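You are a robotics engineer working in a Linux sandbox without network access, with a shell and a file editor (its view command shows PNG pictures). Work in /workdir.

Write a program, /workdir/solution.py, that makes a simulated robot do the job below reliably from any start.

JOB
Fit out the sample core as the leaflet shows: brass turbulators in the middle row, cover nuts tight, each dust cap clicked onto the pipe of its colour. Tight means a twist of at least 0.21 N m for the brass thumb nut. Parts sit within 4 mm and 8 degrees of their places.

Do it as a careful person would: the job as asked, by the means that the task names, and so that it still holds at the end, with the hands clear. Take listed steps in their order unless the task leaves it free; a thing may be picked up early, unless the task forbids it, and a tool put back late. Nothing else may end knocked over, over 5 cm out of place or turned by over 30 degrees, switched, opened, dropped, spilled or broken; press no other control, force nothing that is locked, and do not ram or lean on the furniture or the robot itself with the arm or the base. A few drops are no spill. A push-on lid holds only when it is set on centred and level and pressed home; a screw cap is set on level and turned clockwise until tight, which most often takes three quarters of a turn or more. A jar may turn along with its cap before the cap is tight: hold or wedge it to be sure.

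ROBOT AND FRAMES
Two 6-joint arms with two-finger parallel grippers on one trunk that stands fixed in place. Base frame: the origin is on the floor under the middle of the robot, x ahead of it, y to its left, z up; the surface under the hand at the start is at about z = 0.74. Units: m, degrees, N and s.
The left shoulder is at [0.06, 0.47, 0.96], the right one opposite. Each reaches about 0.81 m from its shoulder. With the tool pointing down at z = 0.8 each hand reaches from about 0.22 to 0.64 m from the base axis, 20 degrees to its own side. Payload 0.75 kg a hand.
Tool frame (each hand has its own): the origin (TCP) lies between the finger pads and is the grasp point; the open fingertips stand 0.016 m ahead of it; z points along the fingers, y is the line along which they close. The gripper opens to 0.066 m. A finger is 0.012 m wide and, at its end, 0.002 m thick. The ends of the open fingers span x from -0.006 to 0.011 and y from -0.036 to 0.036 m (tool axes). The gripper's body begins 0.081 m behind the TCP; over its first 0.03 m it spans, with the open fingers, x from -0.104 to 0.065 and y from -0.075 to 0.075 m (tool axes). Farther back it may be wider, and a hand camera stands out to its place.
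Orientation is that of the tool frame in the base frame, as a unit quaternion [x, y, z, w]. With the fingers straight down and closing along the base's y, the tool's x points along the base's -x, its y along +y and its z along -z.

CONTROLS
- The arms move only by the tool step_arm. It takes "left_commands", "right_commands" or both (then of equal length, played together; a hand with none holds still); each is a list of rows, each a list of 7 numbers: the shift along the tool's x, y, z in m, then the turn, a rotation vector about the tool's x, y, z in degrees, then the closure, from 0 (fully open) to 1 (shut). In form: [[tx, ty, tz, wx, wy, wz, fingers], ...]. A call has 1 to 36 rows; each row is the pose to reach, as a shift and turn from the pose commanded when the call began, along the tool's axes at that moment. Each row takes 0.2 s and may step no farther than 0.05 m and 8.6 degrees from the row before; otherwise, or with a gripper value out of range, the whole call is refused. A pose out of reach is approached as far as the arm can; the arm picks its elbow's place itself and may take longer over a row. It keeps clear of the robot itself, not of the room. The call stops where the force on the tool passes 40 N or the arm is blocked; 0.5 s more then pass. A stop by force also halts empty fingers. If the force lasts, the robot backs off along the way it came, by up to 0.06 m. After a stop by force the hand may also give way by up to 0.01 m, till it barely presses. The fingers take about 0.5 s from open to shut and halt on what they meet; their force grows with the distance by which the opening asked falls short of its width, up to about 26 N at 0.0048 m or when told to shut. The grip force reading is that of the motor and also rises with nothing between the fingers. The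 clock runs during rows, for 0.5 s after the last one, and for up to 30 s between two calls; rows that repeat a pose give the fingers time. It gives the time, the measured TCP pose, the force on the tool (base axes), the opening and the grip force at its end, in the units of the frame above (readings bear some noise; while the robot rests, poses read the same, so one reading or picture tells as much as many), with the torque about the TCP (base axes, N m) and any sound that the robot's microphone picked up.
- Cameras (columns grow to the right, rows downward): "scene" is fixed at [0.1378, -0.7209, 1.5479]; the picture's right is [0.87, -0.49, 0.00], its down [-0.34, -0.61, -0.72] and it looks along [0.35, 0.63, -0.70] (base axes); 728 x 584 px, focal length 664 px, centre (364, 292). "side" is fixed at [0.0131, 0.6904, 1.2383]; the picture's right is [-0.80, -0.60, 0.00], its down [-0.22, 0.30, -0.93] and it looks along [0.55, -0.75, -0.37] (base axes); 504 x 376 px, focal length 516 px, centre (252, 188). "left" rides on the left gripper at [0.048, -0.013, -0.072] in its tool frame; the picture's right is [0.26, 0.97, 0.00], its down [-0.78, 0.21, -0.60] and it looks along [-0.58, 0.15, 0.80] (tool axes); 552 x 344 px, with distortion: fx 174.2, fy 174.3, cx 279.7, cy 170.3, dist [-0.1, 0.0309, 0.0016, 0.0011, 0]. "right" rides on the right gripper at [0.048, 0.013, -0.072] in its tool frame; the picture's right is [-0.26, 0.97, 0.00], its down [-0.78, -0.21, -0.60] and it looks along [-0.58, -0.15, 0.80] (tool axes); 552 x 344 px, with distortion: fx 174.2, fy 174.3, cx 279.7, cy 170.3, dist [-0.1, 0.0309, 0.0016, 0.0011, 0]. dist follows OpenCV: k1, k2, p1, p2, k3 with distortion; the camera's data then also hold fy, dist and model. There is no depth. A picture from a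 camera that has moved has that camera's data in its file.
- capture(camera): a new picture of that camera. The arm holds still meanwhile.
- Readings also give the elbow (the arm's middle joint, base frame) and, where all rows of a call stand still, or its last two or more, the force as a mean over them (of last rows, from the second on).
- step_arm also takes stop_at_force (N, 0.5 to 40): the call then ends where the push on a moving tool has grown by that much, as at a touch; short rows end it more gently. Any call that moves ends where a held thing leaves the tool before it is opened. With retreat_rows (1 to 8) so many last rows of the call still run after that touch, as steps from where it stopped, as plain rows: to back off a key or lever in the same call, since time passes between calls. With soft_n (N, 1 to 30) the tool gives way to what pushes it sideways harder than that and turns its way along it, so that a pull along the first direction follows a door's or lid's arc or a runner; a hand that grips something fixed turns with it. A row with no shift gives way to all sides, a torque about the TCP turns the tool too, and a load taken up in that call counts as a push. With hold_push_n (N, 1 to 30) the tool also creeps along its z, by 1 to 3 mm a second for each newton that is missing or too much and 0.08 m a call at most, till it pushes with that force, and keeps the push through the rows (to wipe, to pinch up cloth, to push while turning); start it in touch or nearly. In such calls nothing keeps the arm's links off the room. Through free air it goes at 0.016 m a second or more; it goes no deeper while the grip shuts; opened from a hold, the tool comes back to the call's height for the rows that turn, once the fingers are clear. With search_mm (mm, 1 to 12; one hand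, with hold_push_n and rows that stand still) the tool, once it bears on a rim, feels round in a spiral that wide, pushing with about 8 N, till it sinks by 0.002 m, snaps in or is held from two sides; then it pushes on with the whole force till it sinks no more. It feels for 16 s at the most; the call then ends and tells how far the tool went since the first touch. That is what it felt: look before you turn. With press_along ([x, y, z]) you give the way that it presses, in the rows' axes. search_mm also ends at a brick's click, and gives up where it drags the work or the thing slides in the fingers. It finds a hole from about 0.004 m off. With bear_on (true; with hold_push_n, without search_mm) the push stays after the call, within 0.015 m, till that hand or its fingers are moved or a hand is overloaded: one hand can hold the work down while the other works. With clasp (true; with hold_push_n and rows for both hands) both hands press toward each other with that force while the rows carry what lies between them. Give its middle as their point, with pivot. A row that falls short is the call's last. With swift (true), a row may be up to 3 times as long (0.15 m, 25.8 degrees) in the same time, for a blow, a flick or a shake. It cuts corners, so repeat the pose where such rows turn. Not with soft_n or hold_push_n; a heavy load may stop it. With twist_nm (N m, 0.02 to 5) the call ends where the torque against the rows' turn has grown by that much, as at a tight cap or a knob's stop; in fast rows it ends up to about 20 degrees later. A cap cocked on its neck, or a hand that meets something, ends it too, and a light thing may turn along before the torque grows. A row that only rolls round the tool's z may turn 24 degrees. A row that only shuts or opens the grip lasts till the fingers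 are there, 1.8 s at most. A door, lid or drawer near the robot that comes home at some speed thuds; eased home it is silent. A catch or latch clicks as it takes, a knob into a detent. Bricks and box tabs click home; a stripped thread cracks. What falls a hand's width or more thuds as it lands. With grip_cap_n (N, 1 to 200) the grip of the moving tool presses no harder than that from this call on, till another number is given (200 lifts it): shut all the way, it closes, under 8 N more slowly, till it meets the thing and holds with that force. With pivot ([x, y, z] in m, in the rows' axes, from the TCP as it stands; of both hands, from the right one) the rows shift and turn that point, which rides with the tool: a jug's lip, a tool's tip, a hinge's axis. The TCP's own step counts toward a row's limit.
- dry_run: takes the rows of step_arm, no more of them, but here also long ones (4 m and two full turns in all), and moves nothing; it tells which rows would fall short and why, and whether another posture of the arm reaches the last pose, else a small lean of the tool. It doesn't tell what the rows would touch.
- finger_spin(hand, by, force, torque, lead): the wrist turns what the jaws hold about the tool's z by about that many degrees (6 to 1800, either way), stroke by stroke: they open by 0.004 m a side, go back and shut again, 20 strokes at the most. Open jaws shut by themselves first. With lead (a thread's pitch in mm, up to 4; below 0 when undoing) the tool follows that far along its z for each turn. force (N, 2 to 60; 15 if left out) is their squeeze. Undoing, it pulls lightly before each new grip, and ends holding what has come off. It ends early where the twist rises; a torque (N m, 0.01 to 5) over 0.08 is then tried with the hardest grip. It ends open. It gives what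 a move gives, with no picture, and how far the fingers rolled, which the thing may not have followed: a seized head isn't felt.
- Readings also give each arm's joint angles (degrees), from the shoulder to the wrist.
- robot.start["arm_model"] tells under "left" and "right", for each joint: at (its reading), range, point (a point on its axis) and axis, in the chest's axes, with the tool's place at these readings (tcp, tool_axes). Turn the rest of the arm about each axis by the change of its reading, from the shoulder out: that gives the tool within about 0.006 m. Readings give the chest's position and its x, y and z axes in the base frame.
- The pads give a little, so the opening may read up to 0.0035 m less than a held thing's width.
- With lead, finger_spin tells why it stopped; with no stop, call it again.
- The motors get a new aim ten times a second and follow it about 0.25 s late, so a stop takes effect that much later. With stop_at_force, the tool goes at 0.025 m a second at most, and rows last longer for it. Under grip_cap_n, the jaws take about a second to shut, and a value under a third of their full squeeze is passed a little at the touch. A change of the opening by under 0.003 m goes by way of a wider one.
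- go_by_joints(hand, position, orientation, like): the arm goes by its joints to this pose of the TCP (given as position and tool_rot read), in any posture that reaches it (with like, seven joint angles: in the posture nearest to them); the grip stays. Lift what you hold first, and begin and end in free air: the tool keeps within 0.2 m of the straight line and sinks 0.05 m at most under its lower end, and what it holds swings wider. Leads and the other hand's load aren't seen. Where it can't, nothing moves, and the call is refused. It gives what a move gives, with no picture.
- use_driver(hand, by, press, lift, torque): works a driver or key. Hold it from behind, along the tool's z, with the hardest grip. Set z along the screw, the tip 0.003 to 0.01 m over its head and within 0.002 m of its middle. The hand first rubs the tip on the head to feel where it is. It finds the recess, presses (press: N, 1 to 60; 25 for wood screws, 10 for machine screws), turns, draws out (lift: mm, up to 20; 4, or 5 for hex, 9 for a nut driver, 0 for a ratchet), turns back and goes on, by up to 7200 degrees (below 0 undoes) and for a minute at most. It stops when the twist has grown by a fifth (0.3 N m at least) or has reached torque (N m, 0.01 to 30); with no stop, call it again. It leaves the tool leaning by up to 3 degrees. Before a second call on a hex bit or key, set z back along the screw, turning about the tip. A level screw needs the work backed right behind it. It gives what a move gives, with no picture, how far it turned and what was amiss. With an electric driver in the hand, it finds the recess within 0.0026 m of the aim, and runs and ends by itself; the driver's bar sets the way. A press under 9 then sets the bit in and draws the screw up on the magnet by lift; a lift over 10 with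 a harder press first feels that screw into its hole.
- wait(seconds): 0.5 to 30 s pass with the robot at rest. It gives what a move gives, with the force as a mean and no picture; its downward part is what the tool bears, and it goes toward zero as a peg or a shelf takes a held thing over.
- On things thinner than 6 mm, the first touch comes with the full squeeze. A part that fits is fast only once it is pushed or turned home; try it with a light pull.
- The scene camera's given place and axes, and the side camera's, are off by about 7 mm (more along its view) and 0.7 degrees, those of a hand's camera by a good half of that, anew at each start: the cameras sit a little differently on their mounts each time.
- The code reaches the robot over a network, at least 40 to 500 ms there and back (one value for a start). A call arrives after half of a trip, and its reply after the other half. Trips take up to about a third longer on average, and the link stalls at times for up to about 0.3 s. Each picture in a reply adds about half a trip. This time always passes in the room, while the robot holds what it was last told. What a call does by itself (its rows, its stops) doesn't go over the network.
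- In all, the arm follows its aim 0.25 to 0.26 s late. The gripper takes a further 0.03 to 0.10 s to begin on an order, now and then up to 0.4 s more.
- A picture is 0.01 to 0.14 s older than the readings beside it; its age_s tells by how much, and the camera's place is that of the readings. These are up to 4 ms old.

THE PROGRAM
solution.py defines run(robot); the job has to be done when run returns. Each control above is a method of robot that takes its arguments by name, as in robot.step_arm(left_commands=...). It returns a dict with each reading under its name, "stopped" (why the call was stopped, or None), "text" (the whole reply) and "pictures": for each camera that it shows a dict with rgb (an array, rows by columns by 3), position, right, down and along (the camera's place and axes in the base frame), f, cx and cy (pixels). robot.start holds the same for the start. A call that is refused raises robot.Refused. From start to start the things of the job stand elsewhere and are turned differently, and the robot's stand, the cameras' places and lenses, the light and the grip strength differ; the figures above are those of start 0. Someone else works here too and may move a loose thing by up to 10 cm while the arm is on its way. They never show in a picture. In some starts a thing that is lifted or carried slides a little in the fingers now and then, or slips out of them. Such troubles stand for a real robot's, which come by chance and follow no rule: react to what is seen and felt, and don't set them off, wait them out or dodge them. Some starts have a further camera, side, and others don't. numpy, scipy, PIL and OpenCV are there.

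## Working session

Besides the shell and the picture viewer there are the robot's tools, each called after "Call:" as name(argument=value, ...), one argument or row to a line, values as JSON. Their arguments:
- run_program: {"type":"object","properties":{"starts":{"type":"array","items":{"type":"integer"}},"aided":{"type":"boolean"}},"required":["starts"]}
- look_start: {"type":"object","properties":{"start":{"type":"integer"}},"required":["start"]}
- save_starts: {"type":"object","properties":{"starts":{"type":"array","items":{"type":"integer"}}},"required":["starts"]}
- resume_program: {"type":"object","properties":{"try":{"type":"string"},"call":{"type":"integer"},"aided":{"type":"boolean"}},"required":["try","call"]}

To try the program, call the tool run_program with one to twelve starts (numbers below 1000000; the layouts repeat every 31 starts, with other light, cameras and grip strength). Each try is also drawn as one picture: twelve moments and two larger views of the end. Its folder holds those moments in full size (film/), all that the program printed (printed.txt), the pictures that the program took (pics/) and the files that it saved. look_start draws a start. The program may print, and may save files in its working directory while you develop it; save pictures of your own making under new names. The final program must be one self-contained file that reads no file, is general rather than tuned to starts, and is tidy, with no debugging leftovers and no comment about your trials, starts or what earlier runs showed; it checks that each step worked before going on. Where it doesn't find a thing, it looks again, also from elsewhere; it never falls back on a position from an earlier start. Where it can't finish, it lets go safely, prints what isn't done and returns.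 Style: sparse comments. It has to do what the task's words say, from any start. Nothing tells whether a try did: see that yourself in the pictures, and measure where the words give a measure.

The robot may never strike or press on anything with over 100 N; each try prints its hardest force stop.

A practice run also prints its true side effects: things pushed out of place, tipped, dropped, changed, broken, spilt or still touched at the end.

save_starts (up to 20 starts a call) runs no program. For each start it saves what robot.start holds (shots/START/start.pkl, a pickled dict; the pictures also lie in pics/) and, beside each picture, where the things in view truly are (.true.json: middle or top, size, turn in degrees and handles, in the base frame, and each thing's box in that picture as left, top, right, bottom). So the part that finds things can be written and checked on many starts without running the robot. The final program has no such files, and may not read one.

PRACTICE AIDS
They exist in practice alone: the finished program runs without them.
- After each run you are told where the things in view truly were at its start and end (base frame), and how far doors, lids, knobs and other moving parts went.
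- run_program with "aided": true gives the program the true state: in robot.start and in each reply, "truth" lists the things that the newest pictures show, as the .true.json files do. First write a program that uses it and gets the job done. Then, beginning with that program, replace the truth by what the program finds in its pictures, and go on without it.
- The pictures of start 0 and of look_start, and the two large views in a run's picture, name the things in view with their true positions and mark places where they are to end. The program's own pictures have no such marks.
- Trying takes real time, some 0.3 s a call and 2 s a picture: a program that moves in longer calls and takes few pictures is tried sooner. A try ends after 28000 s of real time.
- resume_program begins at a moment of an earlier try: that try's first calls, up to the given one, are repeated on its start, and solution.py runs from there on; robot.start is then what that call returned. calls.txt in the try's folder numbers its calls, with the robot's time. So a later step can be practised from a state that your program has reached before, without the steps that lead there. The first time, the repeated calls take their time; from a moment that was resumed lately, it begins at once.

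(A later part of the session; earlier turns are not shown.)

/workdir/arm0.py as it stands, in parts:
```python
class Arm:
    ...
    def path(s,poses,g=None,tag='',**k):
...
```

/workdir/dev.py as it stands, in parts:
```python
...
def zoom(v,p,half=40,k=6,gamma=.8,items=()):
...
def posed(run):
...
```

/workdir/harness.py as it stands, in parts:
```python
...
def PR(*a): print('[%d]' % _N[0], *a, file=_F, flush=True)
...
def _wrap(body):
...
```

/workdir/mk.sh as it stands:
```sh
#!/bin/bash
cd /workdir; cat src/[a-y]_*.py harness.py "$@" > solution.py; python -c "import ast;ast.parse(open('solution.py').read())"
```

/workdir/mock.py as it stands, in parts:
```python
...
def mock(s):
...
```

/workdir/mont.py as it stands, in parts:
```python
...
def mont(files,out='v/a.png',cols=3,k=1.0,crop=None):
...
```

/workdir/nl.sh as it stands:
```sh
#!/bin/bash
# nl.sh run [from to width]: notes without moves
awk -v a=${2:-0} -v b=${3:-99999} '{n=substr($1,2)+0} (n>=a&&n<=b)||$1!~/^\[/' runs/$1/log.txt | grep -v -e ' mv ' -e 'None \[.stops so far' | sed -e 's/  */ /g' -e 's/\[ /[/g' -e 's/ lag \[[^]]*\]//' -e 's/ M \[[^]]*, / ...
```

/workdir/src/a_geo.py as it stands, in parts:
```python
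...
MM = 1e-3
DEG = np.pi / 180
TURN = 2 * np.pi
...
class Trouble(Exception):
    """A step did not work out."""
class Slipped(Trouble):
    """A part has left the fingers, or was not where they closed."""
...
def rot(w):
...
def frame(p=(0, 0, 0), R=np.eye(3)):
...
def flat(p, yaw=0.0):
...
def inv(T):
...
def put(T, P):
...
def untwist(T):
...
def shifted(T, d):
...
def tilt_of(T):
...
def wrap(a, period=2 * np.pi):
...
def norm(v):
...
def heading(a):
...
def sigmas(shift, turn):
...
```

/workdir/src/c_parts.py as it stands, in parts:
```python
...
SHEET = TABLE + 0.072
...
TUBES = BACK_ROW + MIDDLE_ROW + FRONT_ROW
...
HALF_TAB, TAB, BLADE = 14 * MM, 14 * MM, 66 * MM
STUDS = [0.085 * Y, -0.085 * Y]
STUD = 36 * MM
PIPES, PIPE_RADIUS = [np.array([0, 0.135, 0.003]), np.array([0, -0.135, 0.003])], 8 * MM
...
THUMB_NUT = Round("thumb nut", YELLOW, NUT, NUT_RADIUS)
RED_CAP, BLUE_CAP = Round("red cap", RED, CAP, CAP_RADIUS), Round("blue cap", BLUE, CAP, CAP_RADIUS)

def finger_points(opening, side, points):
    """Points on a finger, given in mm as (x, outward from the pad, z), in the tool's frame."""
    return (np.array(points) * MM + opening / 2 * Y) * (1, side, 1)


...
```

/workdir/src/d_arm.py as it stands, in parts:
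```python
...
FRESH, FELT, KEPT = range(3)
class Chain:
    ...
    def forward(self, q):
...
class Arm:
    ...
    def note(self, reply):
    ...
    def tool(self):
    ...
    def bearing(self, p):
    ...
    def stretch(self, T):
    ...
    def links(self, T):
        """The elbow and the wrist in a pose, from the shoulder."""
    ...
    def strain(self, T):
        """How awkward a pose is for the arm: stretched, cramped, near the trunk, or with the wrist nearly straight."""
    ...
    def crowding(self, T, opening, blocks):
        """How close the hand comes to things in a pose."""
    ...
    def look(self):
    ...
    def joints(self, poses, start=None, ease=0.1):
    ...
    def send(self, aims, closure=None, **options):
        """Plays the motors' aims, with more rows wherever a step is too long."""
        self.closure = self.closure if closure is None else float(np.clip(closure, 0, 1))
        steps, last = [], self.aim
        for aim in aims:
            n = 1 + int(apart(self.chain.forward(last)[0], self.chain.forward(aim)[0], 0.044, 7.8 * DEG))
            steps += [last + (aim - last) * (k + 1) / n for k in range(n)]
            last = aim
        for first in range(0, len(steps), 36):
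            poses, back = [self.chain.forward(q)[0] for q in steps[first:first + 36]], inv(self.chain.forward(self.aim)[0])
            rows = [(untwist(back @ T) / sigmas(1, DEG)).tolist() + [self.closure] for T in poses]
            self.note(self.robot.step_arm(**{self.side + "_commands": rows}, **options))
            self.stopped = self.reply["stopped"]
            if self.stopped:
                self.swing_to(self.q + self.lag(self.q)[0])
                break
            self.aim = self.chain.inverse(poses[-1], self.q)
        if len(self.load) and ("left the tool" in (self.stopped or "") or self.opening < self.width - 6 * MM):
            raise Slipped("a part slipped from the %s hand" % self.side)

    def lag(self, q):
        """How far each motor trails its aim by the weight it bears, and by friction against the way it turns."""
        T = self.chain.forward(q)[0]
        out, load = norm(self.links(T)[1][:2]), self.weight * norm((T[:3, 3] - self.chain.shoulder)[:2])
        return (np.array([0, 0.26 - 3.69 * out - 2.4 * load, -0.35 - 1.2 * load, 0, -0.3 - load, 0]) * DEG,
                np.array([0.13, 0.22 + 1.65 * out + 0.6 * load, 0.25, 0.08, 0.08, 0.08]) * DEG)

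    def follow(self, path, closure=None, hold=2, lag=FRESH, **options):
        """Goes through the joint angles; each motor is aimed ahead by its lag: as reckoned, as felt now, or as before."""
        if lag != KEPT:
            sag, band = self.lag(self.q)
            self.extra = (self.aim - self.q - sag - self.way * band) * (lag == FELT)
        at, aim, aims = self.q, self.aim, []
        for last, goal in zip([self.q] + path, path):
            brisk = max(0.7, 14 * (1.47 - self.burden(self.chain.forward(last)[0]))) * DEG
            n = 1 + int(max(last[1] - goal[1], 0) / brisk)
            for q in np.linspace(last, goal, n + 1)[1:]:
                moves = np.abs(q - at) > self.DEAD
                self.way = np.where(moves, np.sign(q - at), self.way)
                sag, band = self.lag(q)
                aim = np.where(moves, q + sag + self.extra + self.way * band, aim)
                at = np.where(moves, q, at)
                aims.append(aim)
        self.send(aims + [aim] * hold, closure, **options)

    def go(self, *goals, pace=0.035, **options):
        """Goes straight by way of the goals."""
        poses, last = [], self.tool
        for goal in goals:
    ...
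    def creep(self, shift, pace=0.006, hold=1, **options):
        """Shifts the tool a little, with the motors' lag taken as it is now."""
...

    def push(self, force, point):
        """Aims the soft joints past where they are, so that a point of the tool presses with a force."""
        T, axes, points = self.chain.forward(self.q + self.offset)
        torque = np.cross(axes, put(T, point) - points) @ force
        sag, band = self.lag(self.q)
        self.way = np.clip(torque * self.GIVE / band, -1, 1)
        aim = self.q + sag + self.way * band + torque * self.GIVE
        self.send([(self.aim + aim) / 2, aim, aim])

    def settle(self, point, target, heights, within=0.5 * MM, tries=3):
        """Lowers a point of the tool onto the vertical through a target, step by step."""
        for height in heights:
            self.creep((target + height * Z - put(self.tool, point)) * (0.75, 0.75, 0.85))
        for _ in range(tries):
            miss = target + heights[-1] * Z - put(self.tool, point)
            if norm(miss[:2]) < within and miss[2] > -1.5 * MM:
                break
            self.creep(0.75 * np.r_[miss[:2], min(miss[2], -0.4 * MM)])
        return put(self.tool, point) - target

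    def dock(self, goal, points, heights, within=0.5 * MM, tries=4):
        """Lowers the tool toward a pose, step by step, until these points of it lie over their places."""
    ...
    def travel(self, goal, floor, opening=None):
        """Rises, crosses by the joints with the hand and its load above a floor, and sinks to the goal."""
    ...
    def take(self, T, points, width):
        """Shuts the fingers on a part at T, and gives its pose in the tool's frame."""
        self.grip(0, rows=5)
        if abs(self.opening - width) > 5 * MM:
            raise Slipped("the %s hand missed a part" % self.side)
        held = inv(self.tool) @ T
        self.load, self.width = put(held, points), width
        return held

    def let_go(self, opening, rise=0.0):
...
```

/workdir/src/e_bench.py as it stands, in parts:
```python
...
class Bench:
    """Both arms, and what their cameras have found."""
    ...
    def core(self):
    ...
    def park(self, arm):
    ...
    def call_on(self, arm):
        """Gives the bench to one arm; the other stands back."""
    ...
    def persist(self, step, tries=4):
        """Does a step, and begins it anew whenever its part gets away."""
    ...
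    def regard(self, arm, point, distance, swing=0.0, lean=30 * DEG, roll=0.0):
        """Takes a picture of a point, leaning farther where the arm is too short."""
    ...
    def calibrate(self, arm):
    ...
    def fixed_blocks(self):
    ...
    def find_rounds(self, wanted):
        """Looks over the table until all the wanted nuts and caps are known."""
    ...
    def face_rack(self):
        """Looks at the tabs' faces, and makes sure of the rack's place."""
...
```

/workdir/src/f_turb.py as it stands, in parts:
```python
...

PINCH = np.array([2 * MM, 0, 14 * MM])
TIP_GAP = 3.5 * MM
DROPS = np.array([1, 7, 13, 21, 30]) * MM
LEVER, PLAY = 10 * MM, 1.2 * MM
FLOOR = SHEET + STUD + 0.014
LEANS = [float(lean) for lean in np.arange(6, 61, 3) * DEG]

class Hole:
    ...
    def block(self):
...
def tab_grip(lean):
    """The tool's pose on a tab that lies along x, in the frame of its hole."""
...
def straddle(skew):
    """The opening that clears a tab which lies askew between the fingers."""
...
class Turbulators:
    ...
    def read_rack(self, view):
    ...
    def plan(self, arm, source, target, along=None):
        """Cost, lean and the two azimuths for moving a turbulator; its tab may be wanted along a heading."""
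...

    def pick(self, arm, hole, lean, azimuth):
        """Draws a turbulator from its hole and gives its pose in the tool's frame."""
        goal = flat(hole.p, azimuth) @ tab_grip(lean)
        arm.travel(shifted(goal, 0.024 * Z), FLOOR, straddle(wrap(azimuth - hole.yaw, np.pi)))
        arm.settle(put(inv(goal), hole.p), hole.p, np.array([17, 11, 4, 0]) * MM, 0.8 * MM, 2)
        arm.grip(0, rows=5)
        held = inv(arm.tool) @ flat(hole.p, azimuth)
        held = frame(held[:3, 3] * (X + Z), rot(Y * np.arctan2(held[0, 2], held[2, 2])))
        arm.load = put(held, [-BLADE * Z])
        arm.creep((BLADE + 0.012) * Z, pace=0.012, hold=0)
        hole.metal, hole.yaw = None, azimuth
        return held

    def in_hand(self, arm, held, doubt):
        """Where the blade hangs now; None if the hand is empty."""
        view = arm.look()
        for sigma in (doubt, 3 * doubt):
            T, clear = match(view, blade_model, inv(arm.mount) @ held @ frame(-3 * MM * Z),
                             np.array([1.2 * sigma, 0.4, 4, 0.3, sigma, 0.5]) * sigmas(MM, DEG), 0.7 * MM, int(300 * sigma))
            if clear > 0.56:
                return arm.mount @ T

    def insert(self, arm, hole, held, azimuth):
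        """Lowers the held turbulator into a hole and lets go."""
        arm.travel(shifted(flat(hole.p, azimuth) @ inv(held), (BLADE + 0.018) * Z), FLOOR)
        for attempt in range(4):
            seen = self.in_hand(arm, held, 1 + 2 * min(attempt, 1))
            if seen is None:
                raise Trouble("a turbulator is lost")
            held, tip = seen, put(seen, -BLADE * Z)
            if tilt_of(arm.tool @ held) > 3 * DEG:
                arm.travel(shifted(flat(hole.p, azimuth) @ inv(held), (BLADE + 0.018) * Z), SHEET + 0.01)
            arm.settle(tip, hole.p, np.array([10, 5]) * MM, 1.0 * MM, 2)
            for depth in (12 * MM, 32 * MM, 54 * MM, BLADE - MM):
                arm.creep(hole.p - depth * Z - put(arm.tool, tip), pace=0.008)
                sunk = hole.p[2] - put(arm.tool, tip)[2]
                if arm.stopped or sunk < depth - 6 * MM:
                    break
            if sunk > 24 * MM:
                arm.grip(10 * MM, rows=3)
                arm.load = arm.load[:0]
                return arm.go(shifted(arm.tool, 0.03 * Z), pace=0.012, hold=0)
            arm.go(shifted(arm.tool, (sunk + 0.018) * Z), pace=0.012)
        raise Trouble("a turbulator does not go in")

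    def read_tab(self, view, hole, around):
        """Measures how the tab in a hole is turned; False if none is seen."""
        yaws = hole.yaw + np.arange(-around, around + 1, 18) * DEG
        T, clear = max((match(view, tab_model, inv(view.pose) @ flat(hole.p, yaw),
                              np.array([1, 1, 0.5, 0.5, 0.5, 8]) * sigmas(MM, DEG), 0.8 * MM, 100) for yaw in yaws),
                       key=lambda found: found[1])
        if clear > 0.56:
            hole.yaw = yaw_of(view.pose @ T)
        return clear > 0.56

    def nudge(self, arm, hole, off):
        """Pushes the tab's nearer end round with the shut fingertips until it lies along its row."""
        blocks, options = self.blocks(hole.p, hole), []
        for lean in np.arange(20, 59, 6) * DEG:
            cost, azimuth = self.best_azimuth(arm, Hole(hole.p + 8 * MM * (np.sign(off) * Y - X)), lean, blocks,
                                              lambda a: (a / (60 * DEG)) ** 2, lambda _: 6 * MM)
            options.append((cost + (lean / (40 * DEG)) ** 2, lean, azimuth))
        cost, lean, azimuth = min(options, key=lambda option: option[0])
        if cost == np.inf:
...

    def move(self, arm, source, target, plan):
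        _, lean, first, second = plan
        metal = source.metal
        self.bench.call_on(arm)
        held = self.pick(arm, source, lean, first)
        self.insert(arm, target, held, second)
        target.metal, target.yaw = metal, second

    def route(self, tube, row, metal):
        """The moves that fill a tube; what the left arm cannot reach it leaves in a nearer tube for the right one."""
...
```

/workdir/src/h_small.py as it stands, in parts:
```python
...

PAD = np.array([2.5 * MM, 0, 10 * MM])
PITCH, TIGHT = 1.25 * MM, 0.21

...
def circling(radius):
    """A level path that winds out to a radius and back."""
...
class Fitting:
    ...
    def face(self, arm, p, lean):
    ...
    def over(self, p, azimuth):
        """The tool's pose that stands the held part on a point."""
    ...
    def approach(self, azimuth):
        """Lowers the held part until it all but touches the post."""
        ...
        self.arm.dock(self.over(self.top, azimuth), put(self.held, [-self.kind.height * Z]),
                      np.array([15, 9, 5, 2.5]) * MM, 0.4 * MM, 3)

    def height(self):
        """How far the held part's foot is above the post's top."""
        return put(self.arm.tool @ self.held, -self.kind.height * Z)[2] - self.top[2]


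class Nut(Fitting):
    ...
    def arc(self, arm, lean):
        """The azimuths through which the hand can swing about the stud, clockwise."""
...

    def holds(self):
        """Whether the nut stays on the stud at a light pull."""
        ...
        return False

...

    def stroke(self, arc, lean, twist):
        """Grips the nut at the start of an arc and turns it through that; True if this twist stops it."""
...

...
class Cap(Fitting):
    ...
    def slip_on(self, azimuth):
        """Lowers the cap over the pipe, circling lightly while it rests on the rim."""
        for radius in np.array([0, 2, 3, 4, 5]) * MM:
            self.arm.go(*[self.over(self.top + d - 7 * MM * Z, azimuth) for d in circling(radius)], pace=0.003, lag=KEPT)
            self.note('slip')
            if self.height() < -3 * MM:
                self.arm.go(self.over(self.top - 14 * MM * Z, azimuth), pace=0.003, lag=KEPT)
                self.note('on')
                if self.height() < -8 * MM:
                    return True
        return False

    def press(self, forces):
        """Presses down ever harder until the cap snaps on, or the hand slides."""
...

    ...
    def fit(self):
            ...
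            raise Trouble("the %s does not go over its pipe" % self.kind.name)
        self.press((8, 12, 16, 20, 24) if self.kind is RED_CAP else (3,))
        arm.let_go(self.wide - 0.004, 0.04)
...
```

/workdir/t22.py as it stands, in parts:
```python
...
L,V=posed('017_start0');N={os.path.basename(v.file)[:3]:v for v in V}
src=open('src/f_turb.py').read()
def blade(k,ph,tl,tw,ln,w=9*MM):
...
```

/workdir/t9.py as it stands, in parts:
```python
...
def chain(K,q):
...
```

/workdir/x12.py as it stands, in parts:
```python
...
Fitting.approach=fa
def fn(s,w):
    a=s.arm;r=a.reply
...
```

```bash
cd /workdir; cat > t62.py <<'E'
from mock import *
B=mock(4);print(B.core[:2,3]*1e3);L,R=B.arms
B.survey.core=flat([.6427,.015,SHEET],0)
for k in (0,1,2,4,5):
  p=put(B.core,TUBES[k])
  for arm in B.arms:
    out=[]
    for lean in (54,57,60,63,66,69):
        g=tab_grip(lean*DEG)
        c=[arm.face(p+d*Z,g,B.fixed_blocks(),lambda _:.008,lift=.11-d)[0] for d in (0,.013,.03)]
        T=flat(p+.11*Z,arm.bearing(p))@g;T0=flat(p+.03*Z,arm.bearing(p))@g;e=arm.links(T0)[0]
        out.append('%d: %.0f %.0f %.0f s%.0f sl%.0f'%(lean,*c,arm.stretch(T)*1e3,np.degrees(np.arcsin(e[2]/.303))))
    print(k,arm.side[0],'%.3f'%norm((p-arm.chain.shoulder)[:2]),' | '.join(out))
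E
python t62.py
```

```text
[634.  26.]
0 l 0.800 54: inf inf inf s636 sl2 | 57: inf inf inf s628 sl1 | 60: inf inf inf s621 sl-0 | 63: inf inf inf s614 sl-1 | 66: inf inf inf s608 sl-0 | 69: inf inf inf s603 sl4
0 r 0.749 54: inf inf 3 s585 sl19 | 57: inf inf 2 s577 sl20 | 60: inf inf 2 s570 sl21 | 63: inf inf 2 s564 sl22 | 66: inf inf 4 s558 sl22 | 69: inf inf inf s552 sl21
1 l 0.776 54: inf inf inf s612 sl6 | 57: inf inf inf s604 sl10 | 60: inf inf inf s597 sl12 | 63: inf inf inf s591 sl14 | 66: inf inf 14 s585 sl14 | 69: inf inf 13 s579 sl14
1 r 0.771 54: inf inf inf s607 sl10 | 57: inf inf inf s599 sl13 | 60: inf inf 7 s592 sl14 | 63: inf inf 8 s586 sl15 | 66: inf inf 7 s580 sl16 | 69: inf inf 8 s574 sl16
2 l 0.754 54: inf 7 4 s590 sl18 | 57: 6 4 3 s582 sl19 | 60: inf 3 3 s575 sl20 | 63: inf 3 2 s568 sl20 | 66: inf 6 2 s562 sl21 | 69: inf inf 1 s557 sl20
2 r 0.795 54: inf inf inf s630 sl2 | 57: inf inf inf s623 sl1 | 60: inf inf inf s616 sl-0 | 63: inf inf inf s609 sl2 | 66: inf inf inf s603 sl6 | 69: inf inf inf s598 sl7
4 l 0.763 54: inf inf inf s599 sl14 | 57: inf 6 5 s591 sl16 | 60: inf 6 5 s584 sl17 | 63: 11 7 4 s578 sl18 | 66: 12 7 4 s572 sl18 | 69: 10 6 3 s566 sl18
4 r 0.734 54: 2 1 1 s571 sl24 | 57: 1 1 1 s563 sl24 | 60: 1 1 1 s556 sl25 | 63: 1 1 1 s549 sl25 | 66: 1 0 0 s543 sl25 | 69: 1 0 0 s538 sl24
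5 l 0.739 54: 2 2 2 s576 sl22 | 57: 2 2 2 s568 sl23 | 60: 2 1 1 s561 sl24 | 63: 1 1 1 s554 sl24 | 66: 1 1 1 s548 sl24 | 69: 1 1 0 s542 sl24
5 r 0.758 54: inf inf inf s594 sl16 | 57: 6 5 4 s586 sl18 | 60: 6 5 4 s579 sl19 | 63: 7 4 3 s573 sl19 | 66: 6 4 3 s567 sl19 | 69: 5 3 2 s561 sl19
```

```bash
cd /workdir; for r in runs/*; do [ -f $r/log.txt ] && echo $(basename $r) $(grep -o 'op -\?[0-2]\.[0-9] [0-9.]*' $r/log.txt | awk '{n[$2]++; f[$2]+=$3} END{for(k in n) printf "%s:%d(%.0f) ",k,n[k],f[k]/n[k]}'); done | awk 'NF>1'; grep -h "left the tool" runs/*/log.txt | cut -c1-260 | head
```

```text
017_start0 1.0:13(26) 1.1:5(26) 1.2:1(25) 0.8:11(26) 1.4:1(26)
018_start0 1.0:30(26) 1.1:21(26) 1.2:11(26) 0.7:20(26) 0.8:9(26) 0.9:29(26)
018_start16 0.4:9(33) 0.5:10(33) 0.7:18(33) 0.9:9(33)
018_start4 1.0:2(24)
018_start8 1.0:9(33) 0.6:9(33) 0.7:29(33) 0.8:39(33) 0.9:29(33)
019_start4 1.0:9(24) 0.0:6(19)
019_start8 0.6:9(33) 0.8:9(33) 0.0:5(26)
020_start4 0.7:9(24) 0.0:47(19)
020_start8 1.0:10(33) 0.7:11(33) 0.0:10(26)
027_start13 0.0:15(17) 0.1:3(17) 0.2:3(17) 0.3:4(19)
027_start25 0.0:26(14) 0.1:3(11) 0.2:3(11)
028_start13 0.0:3(17)
028_start25 0.0:1(16)
030_start24 0.0:45(17) 0.1:12(17)
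032_start25 0.0:1(11)
032_start4 0.1:12(16)
[70]    >> step_arm stopped in row 9 (right hand): the held thing left the tool; the commanded pose is now the measured one ['stopped in row 9 (right hand): the held thing left the tool; the commanded pose is now the measured one']
[250]    >> step_arm stopped in row 24 (right hand): the held thing left the tool; the commanded pose is now the measured one ['stopped in row 24 (right hand): the held thing left the tool; the commanded pose is now the measured one']
[69]    >> step_arm stopped in row 8 (right hand): the held thing left the tool; the commanded pose is now the measured one ['stopped in row 8 (right hand): the held thing left the tool; the commanded pose is now the measured one']
[153]    >> step_arm stopped in row 6 (right hand): the held thing left the tool; the commanded pose is now the measured one ['stopped in row 6 (right hand): the held thing left the tool; the commanded pose is now the measured one']
```

```bash
cd /workdir; python - <<'E'
s=open('src/d_arm.py').read()
s=s.replace('''("left the tool" in (self.stopped or "") or self.opening < self.width - 6 * MM):''','''("left the tool" in (self.stopped or "") or not self.spans(self.width)):''')
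s=s.replace('''    def lag(self, q):
''','''    def spans(self, width):
        """Whether the shut fingers have something of about this width between them."""
        return self.opening > 0.25 * MM and abs(self.opening - width) < 6 * MM

    def lag(self, q):
''')
s=s.replace('''        if abs(self.opening - width) > 5 * MM:
            raise Slipped("the %s hand missed''','''        if not self.spans(width):
            raise Slipped("the %s hand missed''')
s=s.replace('''    def follow(self, path, closure=None, hold=2, lag=FRESH, **options):
        """Goes through the joint angles; each motor is aimed ahead by its lag: as reckoned, as felt now, or as before."""
''','''    def give(self, q, force):
        """How far past its place each soft joint must be aimed for the fingertips to press down with a force."""
        T, axes, points = self.chain.forward(q + self.offset)
        return self.GIVE * (np.cross(axes, put(T, PAD) - points) @ (-force * Z))

    def follow(self, path, closure=None, hold=2, lag=FRESH, press=0.0, **options):
        """Goes through the joint angles; each motor is aimed ahead by its lag: as reckoned, as felt now, or as before."""
''')
s=s.replace('''                aims.append(aim)
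        self.send(aims + [aim] * hold, closure, **options)
''','''                aims.append(aim)
        aims += [aim] * hold
        more = self.give(path[-1], press) - self.pressed if path else 0
        self.pressed = self.pressed + more
        self.send([aim + more * min(1.0, (k + 1) / 3) for k, aim in enumerate(aims)], closure, **options)
''')
open('/tmp/d.py','w').write(s)
E
grep -n "extra\|\.push(\|lag=KEPT" src/*.py
```

```text
src/d_arm.py:114:        self.offset, self.way, self.extra = np.zeros((3, 6))
src/d_arm.py:250:            self.extra = (self.aim - self.q - sag - self.way * band) * (lag == FELT)
src/d_arm.py:259:                aim = np.where(moves, q + sag + self.extra + self.way * band, aim)
src/g_plates.py:72:            arm.follow([arm.q - t * np.eye(6)[0] for t in steps_to(-turn, 2 * DEG)], lag=KEPT)
src/g_plates.py:119:                     for a, size in zip(turns, radius * np.sin(turns / 4) ** 2) if radius or not a], pace=0.003, lag=KEPT)
src/g_plates.py:121:                arm.go(self.at_depth(self.release), pace=0.004, lag=KEPT)
src/h_small.py:150:            arm.go(*[self.over(self.top + d - 4 * MM * Z, arc[0]) for d in circling(radius)], pace=0.003, lag=KEPT)
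src/h_small.py:213:            self.arm.go(*[self.over(self.top + d - 7 * MM * Z, azimuth) for d in circling(radius)], pace=0.003, lag=KEPT)
src/h_small.py:216:                self.arm.go(self.over(self.top - 14 * MM * Z, azimuth), pace=0.003, lag=KEPT)
src/h_small.py:227:            arm.push(-force * Z, PAD)
src/h_small.py:231:        arm.push(0 * Z, PAD)
```

```bash
cd /workdir; python - <<'E'
s=open('src/d_arm.py').read()
s=s.replace('''("left the tool" in (self.stopped or "") or self.opening < self.width - 6 * MM):''','''("left the tool" in (self.stopped or "") or not self.spans(self.width)):''')
s=s.replace('''    def lag(self, q):
''','''    def spans(self, width):
        """Whether the shut fingers have something of about this width between them."""
        return self.opening > 0.25 * MM and abs(self.opening - width) < 6 * MM

    def lag(self, q):
''')
s=s.replace('''        if abs(self.opening - width) > 5 * MM:
            raise Slipped("the %s hand missed''','''        if not self.spans(width):
            raise Slipped("the %s hand missed''')
s=s.replace('''    def follow(self, path, closure=None, hold=2, lag=FRESH, **options):
''','''    def give(self, q, force):
        """How far past its place each soft joint is to be aimed for the pads to press down with a force."""
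        T, axes, points = self.chain.forward(q + self.offset)
        return -force * self.GIVE * np.cross(axes, put(T, PAD) - points)[:, 2]

    def follow(self, path, closure=None, hold=2, lag=FRESH, press=0.0, **options):
''')
s=s.replace("aim = np.where(moves, q + sag + self.extra + self.way * band, aim)","aim = np.where(moves, q + sag + self.extra + self.way * band + self.give(q, press), aim)")
a=s.index('    def push(self');b=s.index('    def settle(self')
s=s[:a]+'''    def push(self, force):
        """Presses down where the tool is."""
        (sag, band), give = self.lag(self.q), self.give(self.q, force)
        self.way = np.clip(give / band, -1, 1)
        aim = self.q + sag + self.way * band + give
        self.send([(self.aim + aim) / 2, aim, aim])

'''+s[b:]
open('src/d_arm.py','w').write(s)

s=open('src/c_parts.py').read()
s=s.replace('''def finger_points(''','''PAD, PINCH = np.array([2.5 * MM, 0, 10 * MM]), np.array([2 * MM, 0, 14 * MM])


def finger_points(''',1)
open('src/c_parts.py','w').write(s)

s=open('src/h_small.py').read()
s=s.replace("PAD = np.array([2.5 * MM, 0, 10 * MM])\n","")
s=s.replace('''                      np.array([15, 9, 5, 2.5]) * MM, 0.4 * MM, 3)
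''','''                      np.array([16, 10, 6, 4]) * MM, 0.5 * MM, 3)
        self.arm.go(self.over(self.top - MM * Z, azimuth), pace=0.003, hold=1, lag=KEPT)

    def rub(self, radius, azimuth, force):
        """Circles the held part on the post's top, bearing lightly on it."""
        self.arm.go(*[self.over(self.top + d - MM * Z, azimuth) for d in circling(radius)], pace=0.003, lag=KEPT, press=force)
''')
s=s.replace('''    def height(self):
        """How far the held part's foot is above the post's top."""
        return put(self.arm.tool @ self.held, -self.kind.height * Z)[2] - self.top[2]
''','''    def foot(self):
        """Where the held part's foot is, from the post's top."""
        return put(self.arm.tool @ self.held, -self.kind.height * Z) - self.top
''')
a=s.index('    def holds(self');b=s.index('    def stroke(self')
s=s[:a]+'''    def holds(self, azimuth):
        """Whether the stud keeps the nut from being shifted sideways."""
        feet = []
        for side in (1, -1, 0):
            self.arm.go(self.over(self.top + 5 * MM * side * heading(azimuth + TURN / 4), azimuth), pace=0.003, lag=KEPT)
            feet.append(self.foot())
        self.note('span %.1f' % (norm(feet[0] - feet[1]) / MM))
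        return norm(feet[0] - feet[1]) < 5.5 * MM

    def start(self, arc):
        """Sets the nut on the stud, and turns it until the thread has taken it."""
        arm = self.arm
        for radius in np.array([0, 2.5, 3.5, 3, 4.5]) * MM:
            self.approach(arc[0])
            self.rub(radius, arc[0], 2.5)
            arm.follow(arm.joints([self.over(self.top - MM * Z, azimuth) for azimuth in arc]), press=2.5)
            self.note('first')
            if self.holds(arc[-1]):
                self.turned = arc[0] - arc[-1]
                return arm.let_go(self.wide - 0.003)
        raise Trouble("a thumb nut does not take the thread")

'''+s[b:]
a=s.index('        for radius in np.array([0, 2, 3, 4, 5]) * MM:');b=s.index('    def press(self')
s=s[:a]+'''        for radius in np.array([0, 2, 3, 4, 5]) * MM:
            self.rub(radius, azimuth, 3)
            self.note('slip')
            if self.foot()[2] < -3 * MM:
                self.arm.go(self.over(self.top - 10 * MM * Z, azimuth), pace=0.003, lag=KEPT, press=2)
                self.note('on')
                if self.foot()[2] < -6.5 * MM:
                    return True
        return False

'''+s[b:]
s=s.replace("arm.push(-force * Z, PAD)","arm.push(force)").replace("arm.push(0 * Z, PAD)","arm.push(0)")
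s=s.replace("self.press((8, 12, 16, 20, 24) if self.kind is RED_CAP else (3,))","self.press((8, 12, 16, 20, 24))")
open('src/h_small.py','w').write(s)

s=open('src/f_turb.py').read()
s=s.replace("PINCH = np.array([2 * MM, 0, 14 * MM])\n","").replace("np.arange(6, 61, 3) * DEG]","np.arange(6, 67, 3) * DEG]")
a=s.index('    def nudge(self');b=s.index('    def move(self')
open('nudge_old.txt','w').write(s[a:b])
s=s[:a]+s[b:]
a=s.index('    def pick(self');b=s.index('    def in_hand(self')
s=s[:a]+'''    def pick(self, arm, hole, lean, azimuth):
        """Draws a turbulator from its hole and gives its pose in the tool's frame."""
        goal = flat(hole.p, azimuth) @ tab_grip(lean)
        arm.travel(shifted(goal, 0.024 * Z), FLOOR, straddle(wrap(azimuth - hole.yaw, np.pi)))
        arm.settle(put(inv(goal), hole.p), hole.p, np.array([17, 11, 4, 0]) * MM, 0.8 * MM, 2)
        held = arm.take(flat(hole.p, azimuth), [-BLADE * Z], MM)
        hole.yaw = azimuth
        arm.creep((BLADE + 0.012) * Z, pace=0.012, hold=0)
        return frame(held[:3, 3] * (X + Z), rot(Y * np.arctan2(held[0, 2], held[2, 2])))

'''+s[b:]
a=s.index('    def insert(self');b=s.index('    def read_tab(self')
s=s[:a]+'''    def insert(self, arm, hole, held, azimuth):
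        """Lowers the held turbulator into a hole as far as there is room for the hand, and lets go."""
        def at(height):
            return flat(hole.p + height * Z, azimuth) @ inv(held)

        blocks = self.blocks(hole.p)
        drop = min(DROPS, key=lambda h: arm.strain(at(h)) + arm.crowding(at(h), 8 * MM, blocks) + h / 0.01 - h * 1e-9)
        arm.travel(at(BLADE + 0.018), FLOOR)
        for attempt in range(4):
            seen = self.in_hand(arm, held, 1 + 2 * min(attempt, 1))
            held = held if seen is None else seen
            tip = put(held, -BLADE * Z)
            if tilt_of(arm.tool @ held) > 3 * DEG:
                arm.travel(at(BLADE + 0.018), SHEET + 0.01)
            arm.settle(tip, hole.p, np.array([10, 5]) * MM, 1.0 * MM, 2)
            for depth in np.linspace(12 * MM, BLADE - drop, 3):
                arm.creep(hole.p - depth * Z - put(arm.tool, tip), pace=0.008)
                sunk = hole.p[2] - put(arm.tool, tip)[2]
                if arm.stopped or sunk < depth - 6 * MM:
                    break
            if sunk > 24 * MM:
                return arm.let_go(8 * MM, 0.03)
            arm.go(shifted(arm.tool, (sunk + 0.018) * Z), pace=0.012)
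        raise Trouble("a turbulator does not go in")

'''+s[b:]
s=s.replace(" + h / 0.01 - h * 1e-9)"," + h / 0.01)").replace("drop = min(DROPS, key","drop = min(DROPS[::-1], key")
s=s.replace('''        held = self.pick(arm, source, lean, first)
''','''        held = self.pick(arm, source, lean, first)
        source.metal = None
''')
s=s.replace("LEVER, PLAY = 10 * MM, 1.2 * MM\n","")
open('src/f_turb.py','w').write(s)
E
cat > x17.py <<'E'
def TY(rb,p):
    return [(np.round(np.array(t['centre'])*1e3).astype(int).tolist(),t['yaw'],t['tilt']) for t in (rb.truth or []) if 'turb' in t['name'] and norm(np.array(t['centre'][:2])-p[:2])<.015]
def body(robot):
    B=Bench(robot);L,R=B.arms
    B.calibrate(L)
    T=Turbulators(B);h=T.tubes[6]
    for leg in T.route(h,T.tubes[4:7],'brass'):T.move(*leg)
    L.look();PR('PLACED',h.p*1e3,h.yaw/DEG,TY(robot,h.p))
    for lever,side in((.010,1),(.006,1),(.010,-1)):
        az=h.yaw;g=tab_grip(45*DEG);e=-heading(az);n=side*np.cross(e,Z)
        at=lambda d,z=0:flat(h.p+lever*e+d*n+z*Z,az)@g
        L.travel(at(-.012,.02),SHEET+.025,0.0);L.dock(at(-.012),[PINCH],np.array([12,5,0])*MM,MM,1)
        for d in(-.005,-.001,.003,.007):
            L.go(at(d),pace=.003,lag=KEPT);L.look();PR('POKE',lever,side,d,(put(L.tool,PINCH)-h.p)@np.transpose([e,n,Z])*1e3,'lag',(L.aim-L.q)/DEG,TY(robot,h.p))
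        L.go(at(-.008),pace=.004,lag=KEPT);L.go(at(-.008,.05));L.look();PR('AFTER',TY(robot,h.p))
run=_wrap(body)
E
./mk.sh x17.py
```

```text
(no output)
```

Call:
run_program(
  starts=[0],
  aided=true,
)

```text
start 0: the program ran to its end; ended at 130 s after 95 calls; force stops 0; side effects: none; picture: runs/033_start0/film.png
truly, at the start (base frame, m): steel turbulator middle [0.429, 0.25, 0.786], turned -86.0 degrees; steel turbulator middle [0.447, 0.172, 0.786], turned -77.0 degrees; steel turbulator middle [0.473, 0.261, 0.786], turned -68.0 degrees; steel turbulator middle [0.483, 0.222, 0.786], turned -86.0 degrees; steel turbulator middle [0.527, 0.232, 0.786], turned -77.0 degrees; steel turbulator middle [0.537, 0.194, 0.786], turned -68.0 degrees; steel turbulator middle [0.563, 0.282, 0.786], turned -86.0 degrees; steel turbulator middle [0.572, 0.243, 0.786], turned -77.0 degrees; brass turbulator middle [0.438, 0.211, 0.786], turned -68.0 degrees; brass turbulator middle [0.492, 0.183, 0.786], turned -86.0 degrees; brass turbulator middle [0.518, 0.271, 0.786], turned -77.0 degrees; header gasket middle [0.502, -0.328, 0.757], turned -75.0 degrees; header cover middle [0.675, -0.349, 0.765], turned -96.0 degrees; brass thumb nut middle [0.377, -0.04, 0.747], turned -120.0 degrees; brass thumb nut middle [0.282, -0.318, 0.747], turned -72.0 degrees; red dust cap middle [0.322, -0.043, 0.748], turned -20.0 degrees
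truly, at the end (base frame, m): steel turbulator middle [0.429, 0.25, 0.786], turned -86.0 degrees; steel turbulator middle [0.447, 0.172, 0.786], turned -77.0 degrees; steel turbulator middle [0.473, 0.261, 0.786], turned -68.0 degrees; steel turbulator middle [0.483, 0.222, 0.786], turned -86.0 degrees; steel turbulator middle [0.527, 0.232, 0.786], turned -77.0 degrees; steel turbulator middle [0.537, 0.194, 0.786], turned -68.0 degrees; steel turbulator middle [0.563, 0.282, 0.786], turned -86.0 degrees; steel turbulator middle [0.572, 0.243, 0.786], turned -77.0 degrees; brass turbulator middle [0.438, 0.211, 0.786], turned -68.0 degrees; brass turbulator middle [0.536, -0.033, 0.788], turned -76.0 degrees; brass turbulator middle [0.518, 0.271, 0.786], turned -77.0 degrees; header gasket middle [0.502, -0.328, 0.757], turned -75.0 degrees; header cover middle [0.675, -0.349, 0.765], turned -96.0 degrees; brass thumb nut middle [0.377, -0.04, 0.747], turned -120.0 degrees; brass thumb nut middle [0.282, -0.318, 0.747], turned -72.0 degrees; red dust cap middle [0.322, -0.043, 0.748], turned -20.0 degrees
```

```bash
cd /workdir; ./nl.sh 033_start0 0 9999 200 | head -40; cat > t60.py <<'E'
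from dev import *
L,V=posed('033_start0')
core=L['core'];p=put(core,TUBES[6])
mont([zoom(v,p+.005*Z,(60,45),3.5) for v in V[-15:-5]],cols=4)
E
python t60.py
```

```text
[47] PLACED [524.09 -36.04 812. ] -42.47577358471643 [([537, -32, 788], -42.0, 0)]
[54] POKE 0.01 1 -0.005 [9.53 -3.95 7.38] [([537, -32, 788], -42.0, 0)]
[56] POKE 0.01 1 -0.001 [9.4 -0.04 7.56] [([536, -32, 788], -46.0, 5)]
[58] POKE 0.01 1 0.003 [9.2 3.67 7.92] [([536, -32, 788], -51.0, 8)]
[60] POKE 0.01 1 0.007 [9.66 7.35 6.32] [([536, -31, 789], -57.0, 11)]
[63] AFTER [([536, -30, 788], -57.0, 9)]
[70] POKE 0.006 1 -0.005 [7.13 -5.7 4.82] [([536, -30, 788], -57.0, 9)]
[72] POKE 0.006 1 -0.001 [6.87 -0.61 5.35] [([536, -30, 788], -57.0, 9)]
[74] POKE 0.006 1 0.003 [6.41 3.05 5.91] [([536, -30, 788], -57.0, 9)]
[76] POKE 0.006 1 0.007 [7.33 6.51 4.72] [([536, -31, 789], -58.0, 11)]
[79] AFTER [([536, -30, 788], -58.0, 9)]
[86] POKE 0.01 -1 -0.005 [7.34 -13.74 16.25] [([536, -32, 788], -66.0, 10)]
[88] POKE 0.01 -1 -0.001 [6.52 -14.03 16.45] [([536, -32, 788], -69.0, 10)]
[90] POKE 0.01 -1 0.003 [5.69 -13.96 16.78] [([536, -32, 789], -71.0, 10)]
[92] POKE 0.01 -1 0.007 [5.3 -13.29 16.7 ] [([536, -32, 788], -74.0, 9)]
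[95] AFTER [([536, -33, 788], -76.0, 7)]
```

View /workdir/v/a.png

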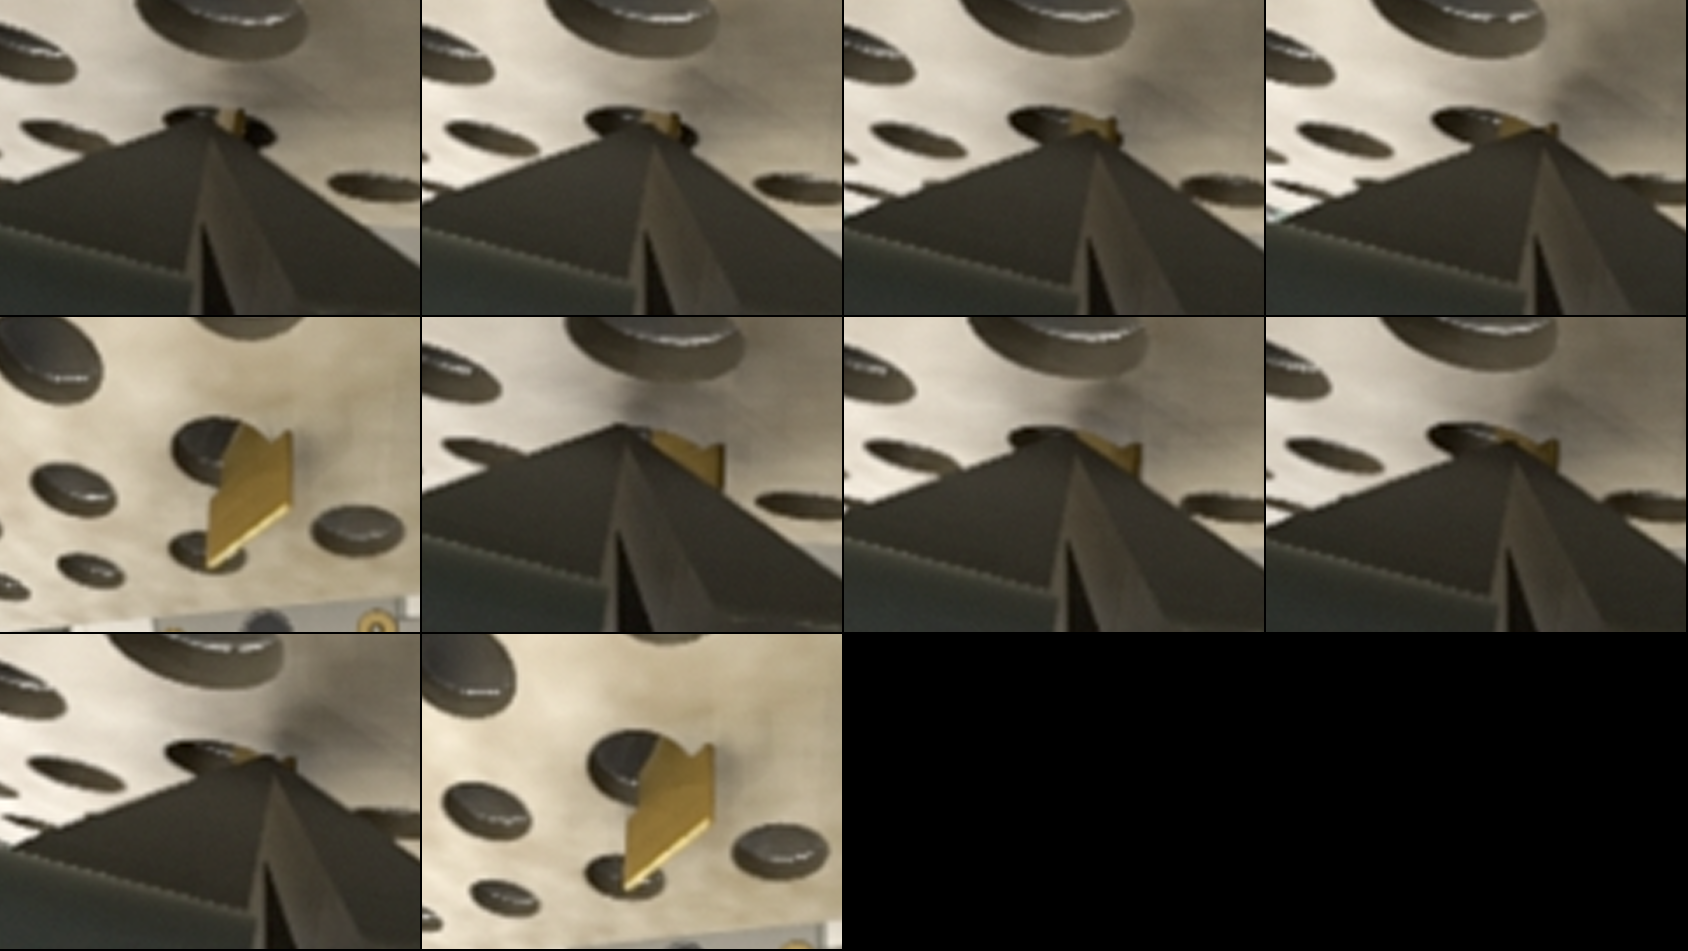

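```bash
cd /workdir; sed -i "s/^def fn(s,w):/def fn(s,w):\n    if not hasattr(s,'turned'):s.turned=0/" x12.py; cat > x18.py <<'E'
def TY(rb,p):
    return [(np.round(np.array(t['centre'])*1e3).astype(int).tolist(),t['yaw'],t['tilt']) for t in (rb.truth or []) if 'turb' in t['name'] and norm(np.array(t['centre'][:2])-p[:2])<.02]
def ODD(rb):
    return [(t['name'][:11],np.round(np.array(t['centre'])*1e3).astype(int).tolist(),t['yaw'],t['tilt']) for t in (rb.truth or []) if t['tilt']>3]
_mv=Turbulators.move
def mv(s,arm,a,b,plan):
    H=s.slots+s.tubes;PR('MOVE',arm.side,H.index(a),H.index(b)-12,a.metal,'%.1f'%plan[0],np.array(plan[1:])/DEG,'skew %.0f'%(wrap(plan[2]-a.yaw,np.pi)/DEG));_mv(s,arm,a,b,plan)
Turbulators.move=mv
_tih=Turbulators.in_hand
def tih(s,arm,held,d):
    h=_tih(s,arm,held,d);PR('BLADE',None if h is None else (put(inv(held)@h,-BLADE*Z)+BLADE*Z)*1e3,'%.2f'%_CL[-1],'op %.1f'%(arm.opening*1e3),ODD(arm.robot));_LOG[-1].update(held=held);return h
Turbulators.in_hand=tih
_CL=[];_match=match
def match(*a):
    r=_match(*a);_CL.append(r[1]);return r
def lost(B,e):
    a=B.busy;PR('LOST',repr(e),a.tool[:3,3]*1e3);a.let_go(.03,.03);a.look();B.robot.capture(camera='scene');PR('  odd',ODD(B.robot))
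def fill(s,row,metal):
    B=s.bench
    for tube in row:
        for n in range(2):
            try:
                for leg in s.route(tube,row,metal):s.move(*leg)
                break
            except Slipped as e:
                lost(B,e);B.call_on(B.left);s.read_rack(B.face_rack() or B.left.look());PR('rack',[h.metal for h in s.slots],ODD(B.robot))
                B.regard(B.left,B.core[:3,3],.2);PR('  odd',ODD(B.robot))
            except Trouble as e:
                lost(B,e);break
    c=np.mean([h.p for h in row],0);B.regard(B.busy,c,.16,0,30*DEG);_LOG[-1].update(row=[(h.p,h.yaw,h.metal) for h in s.tubes])
    PR('ROW',[(round(h.yaw/DEG),TY(B.robot,h.p)) for h in row])
Turbulators.fill=fill
def body(robot):
    B=Bench(robot);L,R=B.arms
    B.calibrate(R);B.calibrate(L)
    PR('core',untwist(B.core)/sigmas(MM,DEG))
    T=Turbulators(B);PR('rack',untwist(B.rack)/sigmas(MM,DEG),[h.metal for h in T.slots])
    T.run()
    B.standing+=[h.block() for h in T.tubes if h.metal]
    PR(B.find_rounds([THUMB_NUT,THUMB_NUT,RED_CAP,BLUE_CAP]),[(k.name,p*1e3) for k,p in B.lying])
    steps=[P(B).fit for P in(Gasket,Cover)]+[Nut(B,THUMB_NUT,s+STUD*Z).fit for s in STUDS[::-1]]+[Cap(B,k,p).fit for k,p in zip((RED_CAP,BLUE_CAP),PIPES)]
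    for n,step in enumerate(steps):
        try: B.persist(step);PR('DONE',n)
        except Trouble as e:
            print('failed',n,e);lost(B,e)
            if n<2:break
        if n in(0,1):B.regard(B.busy,B.core[:3,3],.22);PR('  odd',ODD(robot))
    for a in B.arms:B.regard(a,B.core[:3,3],.22)
    B.park(B.busy)
run=_wrap(body)
E
./mk.sh x12.py x18.py
```

```text
(no output)
```

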